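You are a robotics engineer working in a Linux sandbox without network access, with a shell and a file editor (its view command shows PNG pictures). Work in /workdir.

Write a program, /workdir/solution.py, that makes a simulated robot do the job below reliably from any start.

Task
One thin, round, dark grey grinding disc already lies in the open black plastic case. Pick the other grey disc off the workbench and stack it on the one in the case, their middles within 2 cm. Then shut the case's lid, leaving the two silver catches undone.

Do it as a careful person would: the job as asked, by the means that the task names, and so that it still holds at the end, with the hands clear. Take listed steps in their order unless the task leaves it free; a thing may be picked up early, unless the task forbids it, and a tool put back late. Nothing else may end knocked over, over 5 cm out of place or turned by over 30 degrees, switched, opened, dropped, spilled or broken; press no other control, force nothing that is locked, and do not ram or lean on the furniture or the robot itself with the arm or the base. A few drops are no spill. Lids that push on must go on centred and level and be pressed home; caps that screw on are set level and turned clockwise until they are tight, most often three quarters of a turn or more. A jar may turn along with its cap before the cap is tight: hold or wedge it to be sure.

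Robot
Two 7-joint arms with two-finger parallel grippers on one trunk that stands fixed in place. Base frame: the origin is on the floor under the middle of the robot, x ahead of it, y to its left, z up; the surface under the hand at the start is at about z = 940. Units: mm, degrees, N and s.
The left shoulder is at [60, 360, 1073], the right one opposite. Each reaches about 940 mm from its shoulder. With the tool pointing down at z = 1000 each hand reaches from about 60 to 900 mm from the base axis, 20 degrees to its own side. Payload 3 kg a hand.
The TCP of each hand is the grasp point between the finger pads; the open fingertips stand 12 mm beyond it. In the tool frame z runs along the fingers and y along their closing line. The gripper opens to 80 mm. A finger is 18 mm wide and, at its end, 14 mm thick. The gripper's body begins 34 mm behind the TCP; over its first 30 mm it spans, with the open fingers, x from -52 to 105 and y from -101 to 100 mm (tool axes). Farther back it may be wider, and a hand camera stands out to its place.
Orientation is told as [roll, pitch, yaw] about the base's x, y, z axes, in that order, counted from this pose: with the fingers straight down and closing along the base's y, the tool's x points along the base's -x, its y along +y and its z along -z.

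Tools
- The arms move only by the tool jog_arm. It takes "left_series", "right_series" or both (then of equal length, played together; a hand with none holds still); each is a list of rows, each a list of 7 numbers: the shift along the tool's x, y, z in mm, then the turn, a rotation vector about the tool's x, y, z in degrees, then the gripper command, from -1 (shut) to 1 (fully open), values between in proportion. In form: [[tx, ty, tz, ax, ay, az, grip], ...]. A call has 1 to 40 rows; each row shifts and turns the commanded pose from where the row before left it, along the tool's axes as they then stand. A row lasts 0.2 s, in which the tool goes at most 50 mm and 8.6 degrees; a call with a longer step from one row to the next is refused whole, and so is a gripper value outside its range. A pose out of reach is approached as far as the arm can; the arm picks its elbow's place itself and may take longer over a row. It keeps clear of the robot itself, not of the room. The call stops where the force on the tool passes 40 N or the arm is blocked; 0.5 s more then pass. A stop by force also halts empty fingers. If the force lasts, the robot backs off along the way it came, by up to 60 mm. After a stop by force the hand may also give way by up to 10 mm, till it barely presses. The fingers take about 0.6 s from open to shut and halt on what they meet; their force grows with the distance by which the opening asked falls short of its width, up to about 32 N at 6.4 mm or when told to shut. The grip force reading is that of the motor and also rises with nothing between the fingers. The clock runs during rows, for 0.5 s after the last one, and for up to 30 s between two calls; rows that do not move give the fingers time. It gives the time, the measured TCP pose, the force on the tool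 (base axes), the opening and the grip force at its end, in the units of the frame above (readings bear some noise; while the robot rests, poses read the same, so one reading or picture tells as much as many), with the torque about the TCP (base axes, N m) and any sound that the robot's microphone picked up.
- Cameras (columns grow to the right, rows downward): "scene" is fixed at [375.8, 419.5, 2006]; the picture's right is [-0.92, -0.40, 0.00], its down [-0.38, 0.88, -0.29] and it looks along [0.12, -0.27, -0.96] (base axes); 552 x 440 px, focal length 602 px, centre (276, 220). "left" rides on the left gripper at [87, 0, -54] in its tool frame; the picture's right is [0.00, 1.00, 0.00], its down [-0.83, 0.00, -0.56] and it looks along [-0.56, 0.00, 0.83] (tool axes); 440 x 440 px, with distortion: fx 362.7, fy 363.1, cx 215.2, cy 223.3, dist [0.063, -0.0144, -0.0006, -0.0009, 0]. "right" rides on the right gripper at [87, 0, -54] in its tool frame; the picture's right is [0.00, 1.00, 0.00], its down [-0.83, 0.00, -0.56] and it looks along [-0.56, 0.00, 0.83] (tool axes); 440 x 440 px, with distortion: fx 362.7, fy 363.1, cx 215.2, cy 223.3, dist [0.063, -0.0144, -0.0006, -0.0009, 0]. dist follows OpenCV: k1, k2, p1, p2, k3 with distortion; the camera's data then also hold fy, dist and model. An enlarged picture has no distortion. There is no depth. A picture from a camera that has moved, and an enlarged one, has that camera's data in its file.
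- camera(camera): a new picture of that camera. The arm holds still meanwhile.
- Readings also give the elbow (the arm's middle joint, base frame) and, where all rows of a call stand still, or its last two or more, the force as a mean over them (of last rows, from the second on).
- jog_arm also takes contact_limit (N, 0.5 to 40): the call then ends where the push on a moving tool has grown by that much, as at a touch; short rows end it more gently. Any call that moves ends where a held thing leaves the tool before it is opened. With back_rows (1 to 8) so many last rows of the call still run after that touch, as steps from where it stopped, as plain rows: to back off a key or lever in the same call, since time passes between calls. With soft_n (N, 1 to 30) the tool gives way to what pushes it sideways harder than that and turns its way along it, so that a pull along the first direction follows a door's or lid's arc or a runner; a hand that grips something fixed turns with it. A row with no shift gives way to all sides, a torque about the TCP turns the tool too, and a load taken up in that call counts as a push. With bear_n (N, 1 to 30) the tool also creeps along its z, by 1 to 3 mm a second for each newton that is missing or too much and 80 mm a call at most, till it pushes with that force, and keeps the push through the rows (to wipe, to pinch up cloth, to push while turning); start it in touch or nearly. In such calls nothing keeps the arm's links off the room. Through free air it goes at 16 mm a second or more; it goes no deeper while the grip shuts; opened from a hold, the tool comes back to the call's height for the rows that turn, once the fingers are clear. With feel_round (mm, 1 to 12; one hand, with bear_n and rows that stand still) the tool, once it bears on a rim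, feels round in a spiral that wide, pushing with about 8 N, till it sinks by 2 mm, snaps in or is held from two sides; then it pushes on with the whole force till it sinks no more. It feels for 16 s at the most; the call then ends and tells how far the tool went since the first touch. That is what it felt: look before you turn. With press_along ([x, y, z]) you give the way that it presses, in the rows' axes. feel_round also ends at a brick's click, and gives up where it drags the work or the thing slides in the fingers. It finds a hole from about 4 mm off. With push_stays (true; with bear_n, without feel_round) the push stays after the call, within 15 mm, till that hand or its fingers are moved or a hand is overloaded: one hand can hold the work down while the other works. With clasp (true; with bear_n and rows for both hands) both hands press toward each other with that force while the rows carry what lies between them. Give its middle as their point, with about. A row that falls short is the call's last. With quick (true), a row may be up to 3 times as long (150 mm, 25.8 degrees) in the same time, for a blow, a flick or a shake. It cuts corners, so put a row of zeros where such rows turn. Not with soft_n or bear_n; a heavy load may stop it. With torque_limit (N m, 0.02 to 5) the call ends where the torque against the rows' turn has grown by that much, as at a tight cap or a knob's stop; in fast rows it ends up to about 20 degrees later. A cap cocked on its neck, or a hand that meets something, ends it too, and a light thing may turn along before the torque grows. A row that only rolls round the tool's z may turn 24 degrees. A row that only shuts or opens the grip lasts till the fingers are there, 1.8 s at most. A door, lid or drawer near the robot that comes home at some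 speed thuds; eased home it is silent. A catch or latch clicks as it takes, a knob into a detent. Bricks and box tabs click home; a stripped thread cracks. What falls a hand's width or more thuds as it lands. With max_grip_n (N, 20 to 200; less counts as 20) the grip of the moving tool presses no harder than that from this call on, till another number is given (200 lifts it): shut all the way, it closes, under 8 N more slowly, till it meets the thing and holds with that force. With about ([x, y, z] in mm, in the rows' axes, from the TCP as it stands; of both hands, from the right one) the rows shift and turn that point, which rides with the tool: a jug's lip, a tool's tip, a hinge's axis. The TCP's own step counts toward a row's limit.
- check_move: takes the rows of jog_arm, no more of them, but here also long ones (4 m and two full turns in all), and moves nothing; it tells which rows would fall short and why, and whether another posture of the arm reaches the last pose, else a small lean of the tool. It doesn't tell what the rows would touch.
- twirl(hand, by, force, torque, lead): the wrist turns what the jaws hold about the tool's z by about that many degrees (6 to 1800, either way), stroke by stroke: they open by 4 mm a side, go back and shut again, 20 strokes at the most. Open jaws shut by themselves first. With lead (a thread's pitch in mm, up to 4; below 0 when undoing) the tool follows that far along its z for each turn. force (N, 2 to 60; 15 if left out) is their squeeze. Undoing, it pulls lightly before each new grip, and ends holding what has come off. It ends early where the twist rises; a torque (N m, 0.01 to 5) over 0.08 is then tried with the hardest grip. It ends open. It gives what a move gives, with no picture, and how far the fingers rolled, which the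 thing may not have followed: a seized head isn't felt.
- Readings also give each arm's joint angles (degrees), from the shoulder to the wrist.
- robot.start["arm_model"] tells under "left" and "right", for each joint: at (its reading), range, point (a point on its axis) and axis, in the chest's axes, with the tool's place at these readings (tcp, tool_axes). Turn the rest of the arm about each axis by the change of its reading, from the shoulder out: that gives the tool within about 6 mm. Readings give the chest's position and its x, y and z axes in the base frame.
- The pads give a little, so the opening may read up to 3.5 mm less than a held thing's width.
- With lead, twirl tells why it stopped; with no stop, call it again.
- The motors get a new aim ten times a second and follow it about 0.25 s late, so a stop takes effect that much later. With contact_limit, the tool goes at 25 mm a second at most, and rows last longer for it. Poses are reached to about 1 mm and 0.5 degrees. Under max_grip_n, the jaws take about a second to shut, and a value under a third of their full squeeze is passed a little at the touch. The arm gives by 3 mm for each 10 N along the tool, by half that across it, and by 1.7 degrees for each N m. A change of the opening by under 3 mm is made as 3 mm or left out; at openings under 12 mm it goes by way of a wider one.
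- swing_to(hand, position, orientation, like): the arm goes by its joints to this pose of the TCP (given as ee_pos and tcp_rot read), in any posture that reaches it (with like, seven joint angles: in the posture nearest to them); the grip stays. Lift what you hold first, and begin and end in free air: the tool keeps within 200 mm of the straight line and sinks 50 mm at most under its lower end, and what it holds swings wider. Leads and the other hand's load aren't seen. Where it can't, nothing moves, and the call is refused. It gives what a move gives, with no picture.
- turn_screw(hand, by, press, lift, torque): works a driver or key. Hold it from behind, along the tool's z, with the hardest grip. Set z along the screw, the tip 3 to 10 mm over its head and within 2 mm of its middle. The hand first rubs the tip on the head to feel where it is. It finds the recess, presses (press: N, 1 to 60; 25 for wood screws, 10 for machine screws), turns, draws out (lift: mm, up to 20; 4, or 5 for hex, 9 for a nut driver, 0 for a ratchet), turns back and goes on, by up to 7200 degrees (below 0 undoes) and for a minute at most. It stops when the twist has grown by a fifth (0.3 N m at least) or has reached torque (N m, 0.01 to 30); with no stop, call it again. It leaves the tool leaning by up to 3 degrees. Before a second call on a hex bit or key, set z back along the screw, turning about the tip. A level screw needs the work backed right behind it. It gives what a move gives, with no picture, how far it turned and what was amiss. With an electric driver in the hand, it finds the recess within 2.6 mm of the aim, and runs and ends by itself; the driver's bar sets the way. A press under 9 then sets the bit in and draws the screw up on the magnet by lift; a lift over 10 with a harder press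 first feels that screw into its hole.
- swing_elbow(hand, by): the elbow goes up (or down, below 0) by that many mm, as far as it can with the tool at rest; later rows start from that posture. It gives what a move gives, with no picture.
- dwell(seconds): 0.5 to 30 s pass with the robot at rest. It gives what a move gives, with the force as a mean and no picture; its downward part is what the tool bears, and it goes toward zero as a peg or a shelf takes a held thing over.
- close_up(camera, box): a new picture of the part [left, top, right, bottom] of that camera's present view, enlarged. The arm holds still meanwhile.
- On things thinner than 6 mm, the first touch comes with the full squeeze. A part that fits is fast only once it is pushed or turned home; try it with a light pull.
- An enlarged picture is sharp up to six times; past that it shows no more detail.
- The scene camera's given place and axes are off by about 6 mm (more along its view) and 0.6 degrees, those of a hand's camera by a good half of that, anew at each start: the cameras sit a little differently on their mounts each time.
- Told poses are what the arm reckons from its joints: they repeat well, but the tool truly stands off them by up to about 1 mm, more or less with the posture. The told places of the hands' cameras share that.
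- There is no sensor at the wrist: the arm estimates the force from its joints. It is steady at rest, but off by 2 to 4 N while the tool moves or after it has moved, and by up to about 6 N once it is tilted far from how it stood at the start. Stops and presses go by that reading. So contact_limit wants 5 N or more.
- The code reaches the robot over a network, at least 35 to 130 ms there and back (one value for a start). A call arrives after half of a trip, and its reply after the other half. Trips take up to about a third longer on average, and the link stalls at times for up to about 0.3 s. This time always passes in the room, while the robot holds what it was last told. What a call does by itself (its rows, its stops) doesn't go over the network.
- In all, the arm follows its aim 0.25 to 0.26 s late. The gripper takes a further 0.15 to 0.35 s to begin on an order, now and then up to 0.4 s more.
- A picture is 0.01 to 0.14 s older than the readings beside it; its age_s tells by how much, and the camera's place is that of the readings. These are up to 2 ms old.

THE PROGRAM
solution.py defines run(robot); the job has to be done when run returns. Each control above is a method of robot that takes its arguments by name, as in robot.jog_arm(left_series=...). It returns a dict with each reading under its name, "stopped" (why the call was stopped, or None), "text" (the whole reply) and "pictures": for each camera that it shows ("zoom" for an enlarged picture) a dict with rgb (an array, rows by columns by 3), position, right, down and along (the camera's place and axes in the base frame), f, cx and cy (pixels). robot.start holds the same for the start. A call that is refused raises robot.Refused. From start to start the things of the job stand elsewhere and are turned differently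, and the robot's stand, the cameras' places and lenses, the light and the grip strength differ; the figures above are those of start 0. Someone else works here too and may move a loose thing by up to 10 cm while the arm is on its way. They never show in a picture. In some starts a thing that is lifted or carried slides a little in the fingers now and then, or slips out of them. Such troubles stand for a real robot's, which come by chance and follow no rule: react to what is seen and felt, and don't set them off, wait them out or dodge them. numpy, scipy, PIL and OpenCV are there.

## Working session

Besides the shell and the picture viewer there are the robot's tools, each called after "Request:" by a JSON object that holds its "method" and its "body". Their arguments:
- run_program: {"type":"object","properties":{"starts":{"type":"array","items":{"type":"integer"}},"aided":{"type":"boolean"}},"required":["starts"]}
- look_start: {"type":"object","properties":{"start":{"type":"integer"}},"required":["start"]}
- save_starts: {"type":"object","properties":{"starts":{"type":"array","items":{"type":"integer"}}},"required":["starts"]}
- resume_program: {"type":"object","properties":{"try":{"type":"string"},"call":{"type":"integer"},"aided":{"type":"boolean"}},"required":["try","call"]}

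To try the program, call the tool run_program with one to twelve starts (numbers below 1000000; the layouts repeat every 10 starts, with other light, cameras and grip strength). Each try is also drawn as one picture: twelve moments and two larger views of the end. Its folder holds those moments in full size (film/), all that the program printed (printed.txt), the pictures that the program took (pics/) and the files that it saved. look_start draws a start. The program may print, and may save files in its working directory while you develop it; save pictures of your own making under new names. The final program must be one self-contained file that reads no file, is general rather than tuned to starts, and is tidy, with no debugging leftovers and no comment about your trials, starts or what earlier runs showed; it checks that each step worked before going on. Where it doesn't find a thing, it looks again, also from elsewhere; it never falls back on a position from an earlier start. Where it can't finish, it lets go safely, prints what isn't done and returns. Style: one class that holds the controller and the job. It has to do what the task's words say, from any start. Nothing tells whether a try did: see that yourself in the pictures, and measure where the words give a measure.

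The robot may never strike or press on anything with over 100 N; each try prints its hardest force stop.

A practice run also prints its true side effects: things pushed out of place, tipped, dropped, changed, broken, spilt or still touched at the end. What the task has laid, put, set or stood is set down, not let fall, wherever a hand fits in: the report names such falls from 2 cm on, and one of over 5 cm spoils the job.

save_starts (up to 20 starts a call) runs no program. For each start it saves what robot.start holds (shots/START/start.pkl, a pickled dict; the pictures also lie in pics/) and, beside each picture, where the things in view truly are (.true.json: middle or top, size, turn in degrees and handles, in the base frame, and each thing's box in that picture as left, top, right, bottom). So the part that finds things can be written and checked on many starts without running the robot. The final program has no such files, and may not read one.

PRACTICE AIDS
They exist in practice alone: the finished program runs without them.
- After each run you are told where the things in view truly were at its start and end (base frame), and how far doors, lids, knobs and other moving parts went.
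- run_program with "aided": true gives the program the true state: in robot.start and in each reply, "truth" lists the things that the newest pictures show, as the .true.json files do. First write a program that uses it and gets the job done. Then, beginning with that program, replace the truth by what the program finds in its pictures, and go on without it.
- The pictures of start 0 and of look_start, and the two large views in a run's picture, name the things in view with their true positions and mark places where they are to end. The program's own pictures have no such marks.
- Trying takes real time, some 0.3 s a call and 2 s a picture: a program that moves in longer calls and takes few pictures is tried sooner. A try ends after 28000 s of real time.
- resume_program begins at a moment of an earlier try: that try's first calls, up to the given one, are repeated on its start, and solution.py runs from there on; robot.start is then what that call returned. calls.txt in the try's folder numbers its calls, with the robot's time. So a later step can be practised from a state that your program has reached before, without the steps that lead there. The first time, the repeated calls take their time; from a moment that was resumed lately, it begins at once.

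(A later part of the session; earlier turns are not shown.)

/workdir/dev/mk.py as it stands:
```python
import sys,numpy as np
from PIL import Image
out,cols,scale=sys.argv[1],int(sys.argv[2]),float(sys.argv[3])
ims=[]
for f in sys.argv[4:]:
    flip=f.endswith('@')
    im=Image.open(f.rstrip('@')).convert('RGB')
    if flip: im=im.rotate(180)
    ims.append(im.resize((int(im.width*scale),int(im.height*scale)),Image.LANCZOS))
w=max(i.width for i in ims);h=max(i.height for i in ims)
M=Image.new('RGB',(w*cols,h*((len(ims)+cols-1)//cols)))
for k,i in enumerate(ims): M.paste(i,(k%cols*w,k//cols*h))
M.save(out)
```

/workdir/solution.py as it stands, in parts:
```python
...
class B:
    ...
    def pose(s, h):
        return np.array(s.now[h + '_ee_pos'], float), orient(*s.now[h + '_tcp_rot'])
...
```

```bash
cd /workdir; cat > dev/job.py <<'E'
"""Stack the loose grinding disc on the one in the case, then shut the case's lid."""
import itertools

import cv2
import numpy as np
from scipy import ndimage, optimize
from scipy.spatial.transform import Rotation


class GiveUp(Exception):
    """A step of the job cannot be done."""


class DiscJob:
    """Controller and job. Lengths are in mm, angles in degrees, heights above the bench.

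    The case's frame has x toward the hinge and y along it; a case is (x, y, heading).
    """

    DISC_RADIUS, DISC_THICKNESS = 30.0, 5.0
    CASE_HALF, CASE_HEIGHT, CASE_FLOOR = np.array([65.0, 105.0]), 55.0, 4.0
    HINGE, LID_LENGTH, LID_THICKNESS, LID_OPEN = np.array([66.0, 56.0]), 131.0, 26.5, 110.0
    # Ground plans (x low, x high, y low, y high), in the case's frame and in the hand's.
    CASE_PLAN, LID_PLAN = (-95, 140, -108, 108), (78, 140, -108, 108)
    HAND_PLAN = (-110, 52, -101, 101)
    FINGERTIP, SHOULDER = 12.4, np.array([60.0, 360.0, 1073.0])
    # Heights of the TCP.
    TRAVEL, HOVER, CARRY, PEEK = 250.0, 115.0, 76.0, 38.0

    def __init__(self, robot):
        self.robot = robot
        self.now = dict(robot.start)
        self.bench = 940.0
        self.hand = 'left'
        self.opening = 80.0
        self.case = None
        self.lid = self.LID_OPEN
        self.target = None
        self.in_hand = np.zeros(2)

    # ---------------------------------------------------------------- frames

    @staticmethod
    def turn(angle):
        c, s = np.cos(np.radians(angle)), np.sin(np.radians(angle))
        return np.array([[c, -s], [s, c]])

    @staticmethod
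    def tool_axes(yaw, pitch=0.0, roll=0.0):
        axes = Rotation.from_euler('xyz', [roll, pitch, yaw], degrees=True).as_matrix()
        return axes @ np.diag([-1.0, 1.0, -1.0])

    def from_case(self, xy):
        return self.case[:2] + np.asarray(xy, float) @ self.turn(self.case[2]).T

    def to_case(self, xy):
        return (np.asarray(xy, float) - self.case[:2]) @ self.turn(self.case[2])

    @property
    def side(self):
        return 1 if self.hand == 'left' else -1

    @property
    def xy(self):
        return np.array(self.now[self.hand + '_ee_pos'][:2])

    @property
    def height(self):
        return self.now[self.hand + '_ee_pos'][2] - self.bench

    @property
    def yaw(self):
        return self.now[self.hand + '_tcp_rot'][2]

    @property
    def width(self):
        return self.now[self.hand + '_gripper_width']

    # ---------------------------------------------------------------- arm

    def call(self, control, **arguments):
        reply = getattr(self.robot, control)(**arguments)
        self.now.update(reply)
        return reply

    def jog(self, rows, **limits):
        """Play rows of shift and turn; tell why they were stopped, or None."""
        rows = [[*map(float, row), self.opening / 40 - 1] for row in rows]
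        for first in range(0, len(rows), 40):
            series = {self.hand + '_series': rows[first:first + 40]}
            stopped = self.call('jog_arm', **series, **limits)['stopped']
            if stopped:
                return stopped
        return None

    def leg(self, xy, height, yaw=None, step=48.0, pitch=0.0):
        """A straight piece of the TCP's way: its end and its longest step."""
        axes = self.tool_axes(self.yaw if yaw is None else yaw, pitch)
        return np.array([*xy, self.bench + height]), axes, step

    def move(self, *legs, **limits):
        place = np.array(self.now[self.hand + '_ee_pos'])
        axes = self.tool_axes(*self.now[self.hand + '_tcp_rot'][::-1])
        rows = []
        for goal, goal_axes, step in legs:
            turn = Rotation.from_matrix(axes.T @ goal_axes).as_rotvec(degrees=True)
            count = int(max(np.linalg.norm(goal - place) / step, np.linalg.norm(turn) / 8.4)) + 1
            for _ in range(count):
                rows.append([*(axes.T @ (goal - place) / count), *(turn / count)])
                axes = axes @ Rotation.from_rotvec(turn / count, degrees=True).as_matrix()
            place = goal
        return self.jog(rows, **limits)

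    def set_opening(self, opening):
        self.opening = opening
        self.jog(np.zeros((2, 6)))

    def touch_down(self, xy, lowest, force=6):
        """Sink gently until something is felt; tell whether it was."""
        return self.move(self.leg(xy, lowest, step=1.0), contact_limit=force) is not None

    def tuck_elbow(self, angle):
        """Lean the elbow toward the robot's middle by that angle about the arm's line."""
        shoulder = self.SHOULDER * [1, self.side, 1]
        line = np.array([*self.xy, self.bench + self.height + 210]) - shoulder
        line /= np.linalg.norm(line)
        elbow = np.array(self.now[self.hand + '_elbow']) - shoulder
        elbow -= line * (elbow @ line)
        drop = elbow[2] - np.linalg.norm(elbow) * np.hypot(*line[:2]) * np.cos(np.radians(angle))
        if drop > 10 and self.side * np.cross(line, [0, 0, 1]) @ elbow > 10:
            self.call('swing_elbow', hand=self.hand, by=-float(drop))

    # ---------------------------------------------------------------- room for the hand

    def gap(self, poses, plan):
        """Least distance of the hand, at poses (x, y, yaw), from a ground plan of the case."""
        x0, x1, y0, y1 = self.HAND_PLAN
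        points = np.array(list(itertools.product(np.linspace(x0, x1, 9), np.linspace(y0, y1, 11))))
        poses = np.atleast_2d(poses)
        turns = np.moveaxis(self.turn(poses[:, 2] - self.case[2]), 2, 0)
        points = self.to_case(poses[:, :2])[:, None] + points @ turns.transpose(0, 2, 1)
        beyond = np.maximum(np.array(plan[::2]) - points, points - np.array(plan[1::2]))
        return np.linalg.norm(np.maximum(beyond, 0), axis=2).min()

    def misses_lid(self, start, end):
        return self.gap(np.linspace(start, end, 20), self.LID_PLAN) > 12

    def grasp_yaw(self, disc):
        """The yaw nearest to the case's at which the hand fits down beside it, or None."""
        for turn in sorted(range(-120, 121, 5), key=abs):
            if self.gap([*disc, self.case[2] + turn], self.CASE_PLAN) > 12:
                return self.case[2] + turn
        return None

    def way_round_lid(self, end):
        """The quickest poses (x, y, yaw) that lead to the end and miss the lid, or None."""
        start = np.array([*self.xy, self.yaw])
        ways = [[start, end]]
        for x, y, part in itertools.product(range(-30, 301, 30), range(-450, 451, 30), (0, 0.5, 1)):
            yaw = start[2] + part * (end[2] - start[2])
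            ways.append([start, [*self.from_case([x, y]), yaw], end])

        def rows(way):
            steps = np.diff(way, axis=0)
            return np.maximum(np.hypot(*steps[:, :2].T) / 48, abs(steps[:, 2]) / 8.4).sum()

        for way in sorted(ways, key=rows):
            if all(self.misses_lid(a, b) for a, b in zip(way, way[1:])):
                return way[1:]
        return None

    def travel(self, xy, height, yaw):
        """Take the empty hand to a pose: over the lid if need be, and out to the side only low
        and with the elbow tucked in, so that the arm stays over the middle of the bench."""
        def inward(place):
            return np.array([place[0], self.side * min(self.side * place[1], self.SHOULDER[1] + 100)])

        near = np.linalg.norm(xy - self.xy) < 200 and min(height, self.height) > self.CARRY - 5
        if not (near and self.misses_lid([*self.xy, self.yaw], [*xy, yaw])):
            if self.height < self.TRAVEL - 5:
                self.move(self.leg(self.xy, max(self.height, self.CARRY)),
                          self.leg(inward(self.xy), self.TRAVEL))
            bearing = np.degrees(np.arctan2(self.side * xy[1] - self.SHOULDER[1], xy[0] - self.SHOULDER[0]))
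            tuck = min(20 + 2 * bearing, 60) if bearing > 0 else 0
            self.tuck_elbow(tuck)
            self.move(self.leg(inward(xy), max(height, self.TRAVEL), yaw))
            self.tuck_elbow(tuck)
        self.move(self.leg(xy, height, yaw, step=25))
        if np.linalg.norm(np.r_[self.xy - xy, self.height - height]) > 10:
            raise GiveUp('the hand does not get to where it has to go')

    def picture(self, camera=None):
        camera = camera or self.hand
        return self.call('camera', camera=camera)['pictures'][camera]

    # ---------------------------------------------------------------- the job

    def uncover_bench(self):
        for self.hand in ('right', 'left'):
            if self.side * self.xy[1] < 300:
                self.move(self.leg([self.xy[0], self.side * 300], self.height))

    def view_case(self):
        self.travel(self.from_case([-20, 0]), self.TRAVEL, self.case[2])
        return self.picture()

    def grip_from_bench(self, disc):
        """Close the fingers on the disc. Tell whether that worked, and where it was last seen."""
        yaw = self.grasp_yaw(disc)
        self.travel(disc, self.HOVER, yaw)
        seen = self.disc_below()
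        if seen is None or np.linalg.norm(seen - disc) > 10:
            return False, seen
        self.move(self.leg(seen, self.PEEK, yaw, step=15))
        disc, seen = seen, self.disc_below()
        if seen is not None and np.linalg.norm(seen - disc) < 6:
            self.move(self.leg(seen, self.FINGERTIP + 9, yaw, step=6))
            self.touch_down(seen, self.FINGERTIP - 6)
            if self.height < self.FINGERTIP + 2.5:
                self.set_opening(0)
                if abs(self.width - 2 * self.DISC_RADIUS + 1.5) < 2.5:
                    self.in_hand = self.held_disc()
                    return True, seen
                self.set_opening(80)
        self.move(self.leg(self.xy, self.HOVER))
        return False, self.disc_below()

    def carry_and_stack(self):
        heading = self.case[2]
        goal = self.target - self.turn(heading) @ self.in_hand
        way = self.way_round_lid(np.array([*goal, heading]))
        rest = self.CASE_FLOOR + self.DISC_THICKNESS + self.FINGERTIP
        stopped = self.move(self.leg(self.xy, self.CARRY),
                            *(self.leg(pose[:2], self.CARRY, pose[2]) for pose in way),
                            self.leg(goal, rest + 7, heading, step=10))
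        if not stopped:
            self.touch_down(goal, rest - 4)
        stacked = not stopped and self.width > 55 and abs(self.height - rest - 1) < 4.5
        if stacked:
            self.jog([[0, 0, -1, 0, 0, 0]])
            self.set_opening(68)
        self.move(self.leg(self.xy, self.HOVER, step=25))
        self.set_opening(80)
        return stacked

    def lid_leg(self, angle, step, back=0.0):
        """Where the shut fingertips bear on the lid's top when it stands at that angle."""
        x, z = self.HINGE + self.turn(-angle) @ [-116, self.LID_THICKNESS + 2.5]
        return self.leg(self.from_case([x + 9 + back, 0]), z + 12, self.case[2], step)

    def push_lid_shut(self):
        self.set_opening(0)
        behind = self.lid_leg(self.lid + 12, 20)
        self.travel(behind[0][:2], self.TRAVEL, self.case[2])
        self.move(behind)
        self.move(*(self.lid_leg(angle, 6) for angle in np.arange(self.lid + 10, 0, -5)), contact_limit=30)
        self.touch_down(self.xy, self.CASE_HEIGHT + self.LID_THICKNESS + self.FINGERTIP - 8, force=15)
        pressed = self.height
        self.move(self.leg(self.xy, self.TRAVEL, step=25))
        self.set_opening(80)
        return pressed
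E
cat > dev/aid.py <<'E'


class Aided(DiscJob):
    quiet = False
    def T(self, name):
        return [t for t in self.now['truth'] if t['name'] == name]
    def call(self, control, **a):
        rep = super().call(control, **a)
        if 'pictures' in rep and rep['pictures']:
            self.shots = getattr(self, 'shots', [])
            for k, p in rep['pictures'].items():
                self.shots.append(dict(cam=k, pic=p, truth=rep.get('truth'), tcp=rep.get(self.hand + '_ee_pos'), rot=rep.get(self.hand + '_tcp_rot'), width=self.width))
        if rep.get('stopped') or 'heard' in rep.get('text', ''):
            print('  t', rep['clock'], 'at', self.to_case(self.xy).round(), round(self.height, 1), 'w', self.width, (rep['stopped'] or '').split(':', 1)[-1][:30], [l for l in rep['text'].split('\n') if 'heard' in l])
        return rep
    def discs(self):
        return [np.array(t['centre']) for t in self.T('grinding disc')]
    def disc_below(self):
        self.picture()
        d = [p for p in self.discs() if p[2] < 944]
        if not d:
            self.picture('scene'); d = [p for p in self.discs() if p[2] < 944]
        return d[0][:2] if d else None
    def held_disc(self):
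        self.picture()
        d = [p for p in self.discs() if p[2] < 944][0]
        return (d[:2] - self.xy) @ self.turn(self.yaw)
    def state(self, tag):
        print(tag, [(t['name'][-5:], self.to_case(t['centre'][:2]).round().tolist(), t['centre'][2] - 940, t['tilt']) + ((t['yaw'],) if 'point' in t['name'] else ()) for t in self.now['truth'] if t['name'].startswith('grinding')])
    def run(self):
        import pickle
        try:
            self.uncover_bench()
            self.picture('scene')
            t = self.T('bit case')[0]; self.case = np.array([*t['centre'][:2], t['yaw'] + 90])
            d = [p[:2] for p in self.discs() if p[2] < 944]
            self.view_case()
            self.target = [p[:2] for p in self.discs() if p[2] > 944][0]
            self.picture('scene')
            disc = (d + [p[:2] for p in self.discs() if p[2] < 944])[0]
            for i in range(10):
                if disc is None or self.grasp_yaw(disc) is None:
                    print('no grasp', disc); self.view_case(); self.state('stuck'); return
                ok, disc = self.grip_from_bench(disc)
                print('grip', ok, 'yaw', self.yaw, 'w', self.width, 'h', round(self.height, 1), 'el', self.now['left_elbow'])
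                if not ok: continue
                if self.carry_and_stack(): break
                disc = self.disc_below()
            self.view_case(); self.state('stacked')
            print('pressed', self.push_lid_shut())
            self.view_case()
        finally:
            pickle.dump(self.shots, open('shots.pkl', 'wb'))


def run(robot):
    Aided(robot).run()
E
cat dev/job.py dev/aid.py > solution.py; python -c "import solution"
```

```text
(no output)
```

Request:
{"method": "run_program", "body": {"starts": [1,4,9,7], "aided": true}}

```text
start 1: the program crashed; ended at 2 s after 2 calls; force stops 0; side effects: none; picture: runs/011_start1/film.png
truly, at the start (base frame, mm): grinding disc middle [598.0, 312.0, 942.0], turned 115.0 degrees; grinding disc middle [445.0, 95.0, 946.0], turned 180.0 degrees; bit case lid middle [549.0, 117.0, 1054.0], turned to 110.0 degrees (shut 0.0, open 110.0); right catch of the bit case middle [358.0, 48.0, 970.0], turned to 70.0 degrees (shut 0.0, open 70.0); bit case middle [450.0, 135.0, 967.0], turned -100.0 degrees; brown paper middle [362.0, -80.0, 941.0], its own corners [[396.0, 23.0, 940.0], [311.0, 16.0, 940.0], [328.0, -183.0, 940.0], [413.0, -176.0, 940.0]], 100% lying open; grinding point middle [454.0, 165.0, 951.0], turned -10.0 degrees; grinding point middle [459.0, 194.0, 951.0], turned -10.0 degrees; left catch of the bit case middle [394.0, 248.0, 970.0], turned to 70.0 degrees (shut 0.0, open 70.0); rag middle [521.0, -297.0, 954.0], its own corners [[530.0, -276.0, 941.0], [438.0, -247.0, 941.0], [527.0, -405.0, 941.0], [650.0, -310.0, 941.0]], 27% lying open
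truly, at the end (base frame, mm): grinding disc middle [598.0, 312.0, 942.0], turned 115.0 degrees; grinding disc middle [445.0, 95.0, 946.0], turned 180.0 degrees; bit case lid middle [549.0, 117.0, 1054.0], turned to 110.0 degrees (shut 0.0, open 110.0); rag middle [521.0, -297.0, 954.0], its own corners [[530.0, -276.0, 941.0], [438.0, -247.0, 941.0], [527.0, -405.0, 941.0], [650.0, -310.0, 941.0]], 27% lying open; squeeze bottle middle [625.0, -570.0, 1060.0], turned 180.0 degrees; left catch of the bit case middle [394.0, 248.0, 970.0], turned to 70.0 degrees (shut 0.0, open 70.0); brown paper middle [362.0, -80.0, 941.0], its own corners [[396.0, 23.0, 940.0], [311.0, 16.0, 940.0], [328.0, -183.0, 940.0], [413.0, -176.0, 940.0]], 100% lying open; grinding point middle [459.0, 194.0, 951.0], turned -10.0 degrees
truly, parts that move: bit case lid turns from 0 (shut) to 110 (open) degrees: 110 at the start, 110 to 110 on the way, 110 at the end; right catch of the bit case turns from 0 (shut) to 70 (open) degrees: 70 at the start, 70 to 70 on the way, 70 at the end; left catch of the bit case turns from 0 (shut) to 70 (open) degrees: 70 at the start, 70 to 70 on the way, 70 at the end
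Traceback (most recent call last):
  File "solution.py", line 318, in run
    Aided(robot).run()
    ~~~~~~~~~~~~~~~~^^
  File "solution.py", line 296, in run
    t = self.T('bit case')[0]; self.case = np.array([*t['centre'][:2], t['yaw'] + 90])
        ~~~~~~~~~~~~~~~~~~^^^
IndexError: list index out of range

start 4: the program crashed; ended at 2 s after 2 calls; force stops 0; side effects: none; picture: runs/011_start4/film.png
truly, at the start (base frame, mm): grinding disc middle [521.0, 316.0, 942.0], turned 79.0 degrees; grinding disc middle [445.0, 95.0, 946.0], turned 180.0 degrees; bit case lid middle [549.0, 117.0, 1054.0], turned to 110.0 degrees (shut 0.0, open 110.0); left catch of the bit case middle [394.0, 248.0, 970.0], turned to 70.0 degrees (shut 0.0, open 70.0); right catch of the bit case middle [358.0, 48.0, 970.0], turned to 70.0 degrees (shut 0.0, open 70.0); bit case middle [450.0, 135.0, 967.0], turned -100.0 degrees; grinding point middle [459.0, 194.0, 951.0], turned -10.0 degrees; brown paper middle [362.0, -80.0, 941.0], its own corners [[396.0, 23.0, 940.0], [311.0, 16.0, 940.0], [328.0, -183.0, 940.0], [413.0, -176.0, 940.0]], 100% lying open; grinding point middle [454.0, 165.0, 951.0], turned -10.0 degrees
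truly, at the end (base frame, mm): grinding disc middle [521.0, 316.0, 942.0], turned 79.0 degrees; grinding disc middle [445.0, 95.0, 946.0], turned 180.0 degrees; bit case lid middle [549.0, 117.0, 1054.0], turned to 110.0 degrees (shut 0.0, open 110.0); left catch of the bit case middle [394.0, 248.0, 970.0], turned to 70.0 degrees (shut 0.0, open 70.0); rag middle [521.0, -297.0, 954.0], its own corners [[530.0, -276.0, 941.0], [438.0, -247.0, 941.0], [527.0, -405.0, 941.0], [650.0, -310.0, 941.0]], 27% lying open; grinding point middle [459.0, 194.0, 951.0], turned -10.0 degrees; grinding point middle [454.0, 165.0, 951.0], turned -10.0 degrees
truly, parts that move: bit case lid turns from 0 (shut) to 110 (open) degrees: 110 at the start, 110 to 110 on the way, 110 at the end; left catch of the bit case turns from 0 (shut) to 70 (open) degrees: 70 at the start, 70 to 70 on the way, 70 at the end; right catch of the bit case turns from 0 (shut) to 70 (open) degrees: 70 at the start, 70 to 70 on the way, 70 at the end
Traceback (most recent call last):
  File "solution.py", line 318, in run
    Aided(robot).run()
    ~~~~~~~~~~~~~~~~^^
  File "solution.py", line 296, in run
    t = self.T('bit case')[0]; self.case = np.array([*t['centre'][:2], t['yaw'] + 90])
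        ~~~~~~~~~~~~~~~~~~^^^
IndexError: list index out of range

start 9: the program ran to its end; ended at 31 s after 24 calls; force stops 0; side effects: none; picture: runs/011_start9/film.png
truly, at the start (base frame, mm): grinding disc middle [489.0, 652.0, 942.0], turned -89.0 degrees; grinding disc middle [445.0, 145.0, 946.0], turned 180.0 degrees; bit case lid middle [550.0, 167.0, 1054.0], turned to 110.0 degrees (shut 0.0, open 110.0); right catch of the bit case middle [358.0, 98.0, 970.0], turned to 70.0 degrees (shut 0.0, open 70.0); left catch of the bit case middle [394.0, 298.0, 970.0], turned to 70.0 degrees (shut 0.0, open 70.0); bit case middle [450.0, 185.0, 967.0], turned -100.0 degrees; brown paper middle [362.0, -30.0, 941.0], its own corners [[396.0, 73.0, 940.0], [311.0, 66.0, 940.0], [328.0, -133.0, 940.0], [413.0, -126.0, 940.0]], 100% lying open; grinding point middle [454.0, 215.0, 951.0], turned -10.0 degrees; grinding point middle [459.0, 244.0, 951.0], turned -10.0 degrees
truly, at the end (base frame, mm): grinding disc middle [449.0, 204.0, 954.0], turned -92.0 degrees; grinding disc middle [445.0, 144.0, 946.0], turned -180.0 degrees; bit case lid middle [550.0, 167.0, 1054.0], turned to 110.0 degrees (shut 0.0, open 110.0); bit case middle [450.0, 185.0, 967.0], turned -100.0 degrees; grinding point middle [456.0, 214.0, 951.0], turned -11.0 degrees; left catch of the bit case middle [394.0, 298.0, 970.0], turned to 70.0 degrees (shut 0.0, open 70.0); right catch of the bit case middle [358.0, 98.0, 970.0], turned to 70.0 degrees (shut 0.0, open 70.0); grinding point middle [459.0, 244.0, 951.0], turned -10.0 degrees; brown paper middle [362.0, -30.0, 941.0], its own corners [[396.0, 73.0, 940.0], [311.0, 66.0, 940.0],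 [328.0, -133.0, 940.0], [413.0, -126.0, 940.0]], 100% lying open; rag middle [521.0, -247.0, 954.0], its own corners [[530.0, -226.0, 941.0], [438.0, -197.0, 941.0], [527.0, -355.0, 941.0], [650.0, -260.0, 941.0]], 27% lying open; squeeze bottle middle [625.0, -520.0, 1060.0], turned 180.0 degrees
truly, parts that move: bit case lid turns from 0 (shut) to 110 (open) degrees: 110 at the start, 110 to 110 on the way, 110 at the end; right catch of the bit case turns from 0 (shut) to 70 (open) degrees: 70 at the start, 70 to 70 on the way, 70 at the end; left catch of the bit case turns from 0 (shut) to 70 (open) degrees: 70 at the start, 70 to 70 on the way, 70 at the end
  t 20.4 at [-42. 467.] 11.8 w 80.0  the force on the tool changed []
grip True yaw -9.6 w 58.0 h 12.1 el [280.2, 245.0, 1286.0]
  t 26.0 at [ -0. -39.] 73.5 w 0.0  the held thing left the tool; []
no grasp None
stuck [(' disc', [-4.0, 19.0], 14.0, 14), (' disc', [2.0, -41.0], 6.0, 0), ('point', [1.0, 30.0], 11.0, 0, -11.0), ('point', [-1.0, 60.0], 11.0, 0, -10.0)]

start 7: the program crashed; ended at 2 s after 2 calls; force stops 0; side effects: none; picture: runs/011_start7/film.png
truly, at the start (base frame, mm): grinding disc middle [803.0, 317.0, 942.0], turned 131.0 degrees; grinding disc middle [545.0, 95.0, 946.0], turned 180.0 degrees; bit case lid middle [649.0, 117.0, 1054.0], turned to 110.0 degrees (shut 0.0, open 110.0); right catch of the bit case middle [458.0, 48.0, 970.0], turned to 70.0 degrees (shut 0.0, open 70.0); brown paper middle [462.0, -80.0, 941.0], its own corners [[496.0, 23.0, 940.0], [411.0, 16.0, 940.0], [428.0, -183.0, 940.0], [513.0, -176.0, 940.0]], 100% lying open; bit case middle [550.0, 135.0, 967.0], turned -100.0 degrees; grinding point middle [554.0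, 165.0, 951.0], turned -10.0 degrees; left catch of the bit case middle [494.0, 248.0, 970.0], turned to 70.0 degrees (shut 0.0, open 70.0); grinding point middle [559.0, 194.0, 951.0], turned -10.0 degrees; rag middle [621.0, -297.0, 954.0], its own corners [[630.0, -276.0, 941.0], [539.0, -247.0, 941.0], [627.0, -404.0, 941.0], [750.0, -310.0, 941.0]], 27% lying open
truly, at the end (base frame, mm): grinding disc middle [803.0, 317.0, 942.0], turned 131.0 degrees; grinding disc middle [545.0, 95.0, 946.0], turned 180.0 degrees; bit case lid middle [649.0, 117.0, 1054.0], turned to 110.0 degrees (shut 0.0, open 110.0); rag middle [621.0, -297.0, 954.0], its own corners [[630.0, -276.0, 941.0], [539.0, -247.0, 941.0], [627.0, -404.0, 941.0], [750.0, -310.0, 941.0]], 27% lying open; left catch of the bit case middle [494.0, 248.0, 970.0], turned to 70.0 degrees (shut 0.0, open 70.0); brown paper middle [462.0, -80.0, 941.0], its own corners [[496.0, 23.0, 940.0], [411.0, 16.0, 940.0], [428.0, -183.0, 940.0], [513.0, -176.0, 940.0]], 100% lying open; grinding point middle [559.0, 194.0, 951.0], turned -10.0 degrees; squeeze bottle middle [725.0, -570.0, 1060.0], turned -180.0 degrees; grinding point middle [554.0, 165.0, 951.0], turned -10.0 degrees
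truly, parts that move: bit case lid turns from 0 (shut) to 110 (open) degrees: 110 at the start, 110 to 110 on the way, 110 at the end; right catch of the bit case turns from 0 (shut) to 70 (open) degrees: 70 at the start, 70 to 70 on the way, 70 at the end; left catch of the bit case turns from 0 (shut) to 70 (open) degrees: 70 at the start, 70 to 70 on the way, 70 at the end
Traceback (most recent call last):
  File "solution.py", line 318, in run
    Aided(robot).run()
    ~~~~~~~~~~~~~~~~^^
  File "solution.py", line 296, in run
    t = self.T('bit case')[0]; self.case = np.array([*t['centre'][:2], t['yaw'] + 90])
        ~~~~~~~~~~~~~~~~~~^^^
IndexError: list index out of range
```

```bash
cd /workdir; ls runs/011_start9 runs/011_start9/pics; cat runs/011_start9/calls.txt | cut -c1-150; python dev/mk.py v.png 4 1 $(ls runs/011_start9/pics/*left.png | tail -7) runs/011_start1/pics/002_scene.png
```

```text
runs/011_start9:
calls.txt
film
film.png
pics
printed.txt
shots.pkl
solution.py

runs/011_start9/pics:
000_left.json
000_left.png
000_right.json
000_right.png
000_scene.json
000_scene.png
002_scene.json
002_scene.png
005_left.json
005_left.png
006_scene.json
006_scene.png
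012_left.json
012_left.png
014_left.json
014_left.png
020_left.json
020_left.png
025_left.json
025_left.png
026_scene.json
026_scene.png
028_left.json
028_left.png
1 2.9 s jog_arm
2 3.0 s camera
3 5.0 s jog_arm
4 5.8 s jog_arm
5 6.0 s camera
6 6.0 s camera
7 8.1 s swing_elbow
8 9.9 s jog_arm
9 11.2 s swing_elbow
10 13.8 s jog_arm
11 13.9 s camera
12 15.8 s jog_arm
13 15.8 s camera
14 17.1 s jog_arm
15 20.4 s jog_arm
16 22.3 s jog_arm
17 22.4 s camera
18 26.0 s jog_arm
19 27.0 s jog_arm
20 28.8 s jog_arm
21 28.9 s camera
22 29.0 s camera
23 31.0 s jog_arm
24 31.1 s camera
```

View /workdir/v.png

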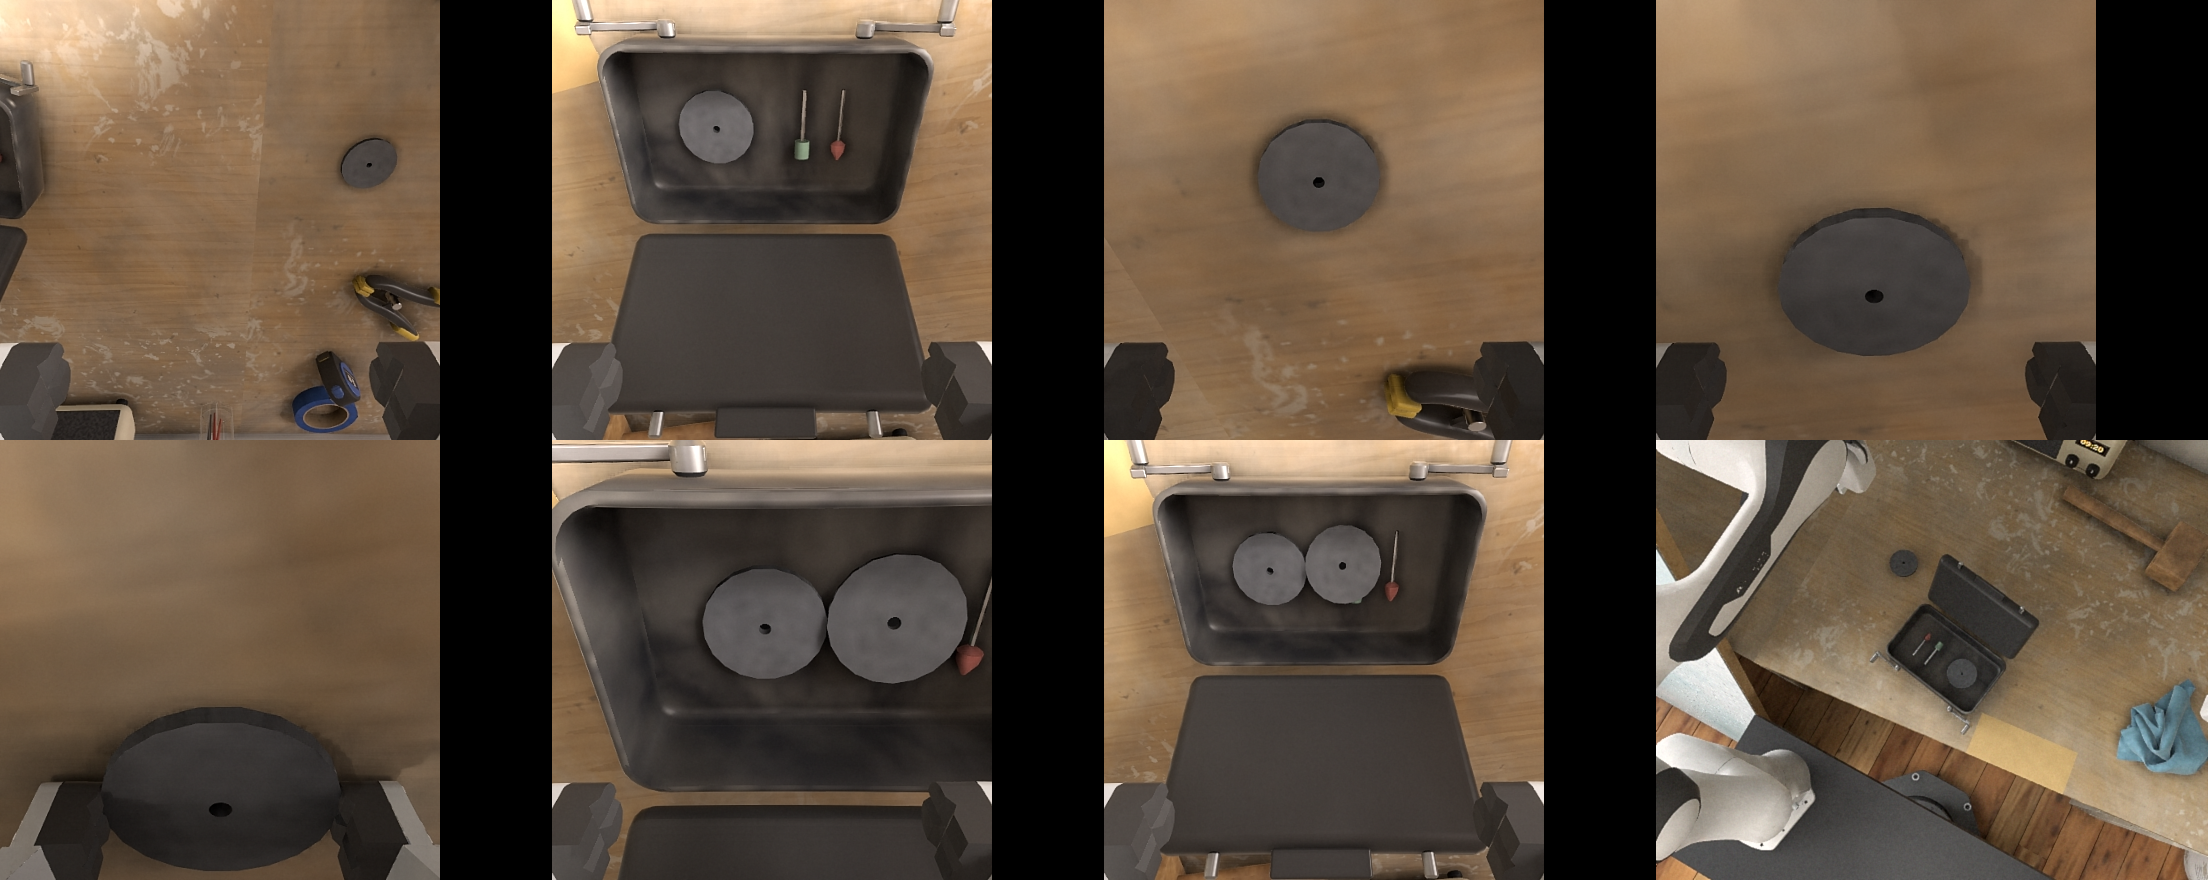

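```bash
cd /workdir; python - <<'E'
s=open('dev/aid.py').read()
s=s.replace("""        return [t for t in self.now['truth'] if t['name'] == name]
""","""        return [t for t in self.now['truth'] if t['name'] == name] or [t for t in self.robot.start['truth'] if t['name'] == name]
""")
s=s.replace("""    def run(self):
        import pickle
""","""    drop = False
    def carry_and_stack(self):
        if not self.drop: return super().carry_and_stack()
        import random
        u = random.uniform(-10, 150)
        heading = self.case[2]
        way = self.way_round_lid(np.array([*self.from_case([2, u + 0.]), heading]))
        if self.move(self.leg(self.xy, self.CARRY), *(self.leg(p[:2], self.CARRY, p[2]) for p in way[:-1]), self.leg(self.from_case([2, u + 75]), self.CARRY, heading)):
            self.move(self.leg(self.xy, self.HOVER, step=25)); self.set_opening(80); return False
        self.opening = 80
        self.move(self.leg(self.from_case([2, max(u - 110, -40)]), self.CARRY, heading))
        self.move(self.leg(self.xy, self.HOVER, step=25))
        print('dropped on purpose near', round(u)); return False
    def run(self):
        import pickle
""")
s=s.replace("self.view_case(); self.state('stuck'); return","self.view_case(); self.state('stuck'); self.travel(self.from_case([0, 0]), 160, self.case[2]); self.picture(); self.travel(self.from_case([0, 70]), 160, self.case[2]); self.picture(); self.picture('scene'); return")
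open('dev/aid.py','w').write(s)
E
cat dev/job.py dev/aid.py | sed 's/    drop = False/    drop = True/' > solution.py; python -c "import solution"
```

```text
(no output)
```

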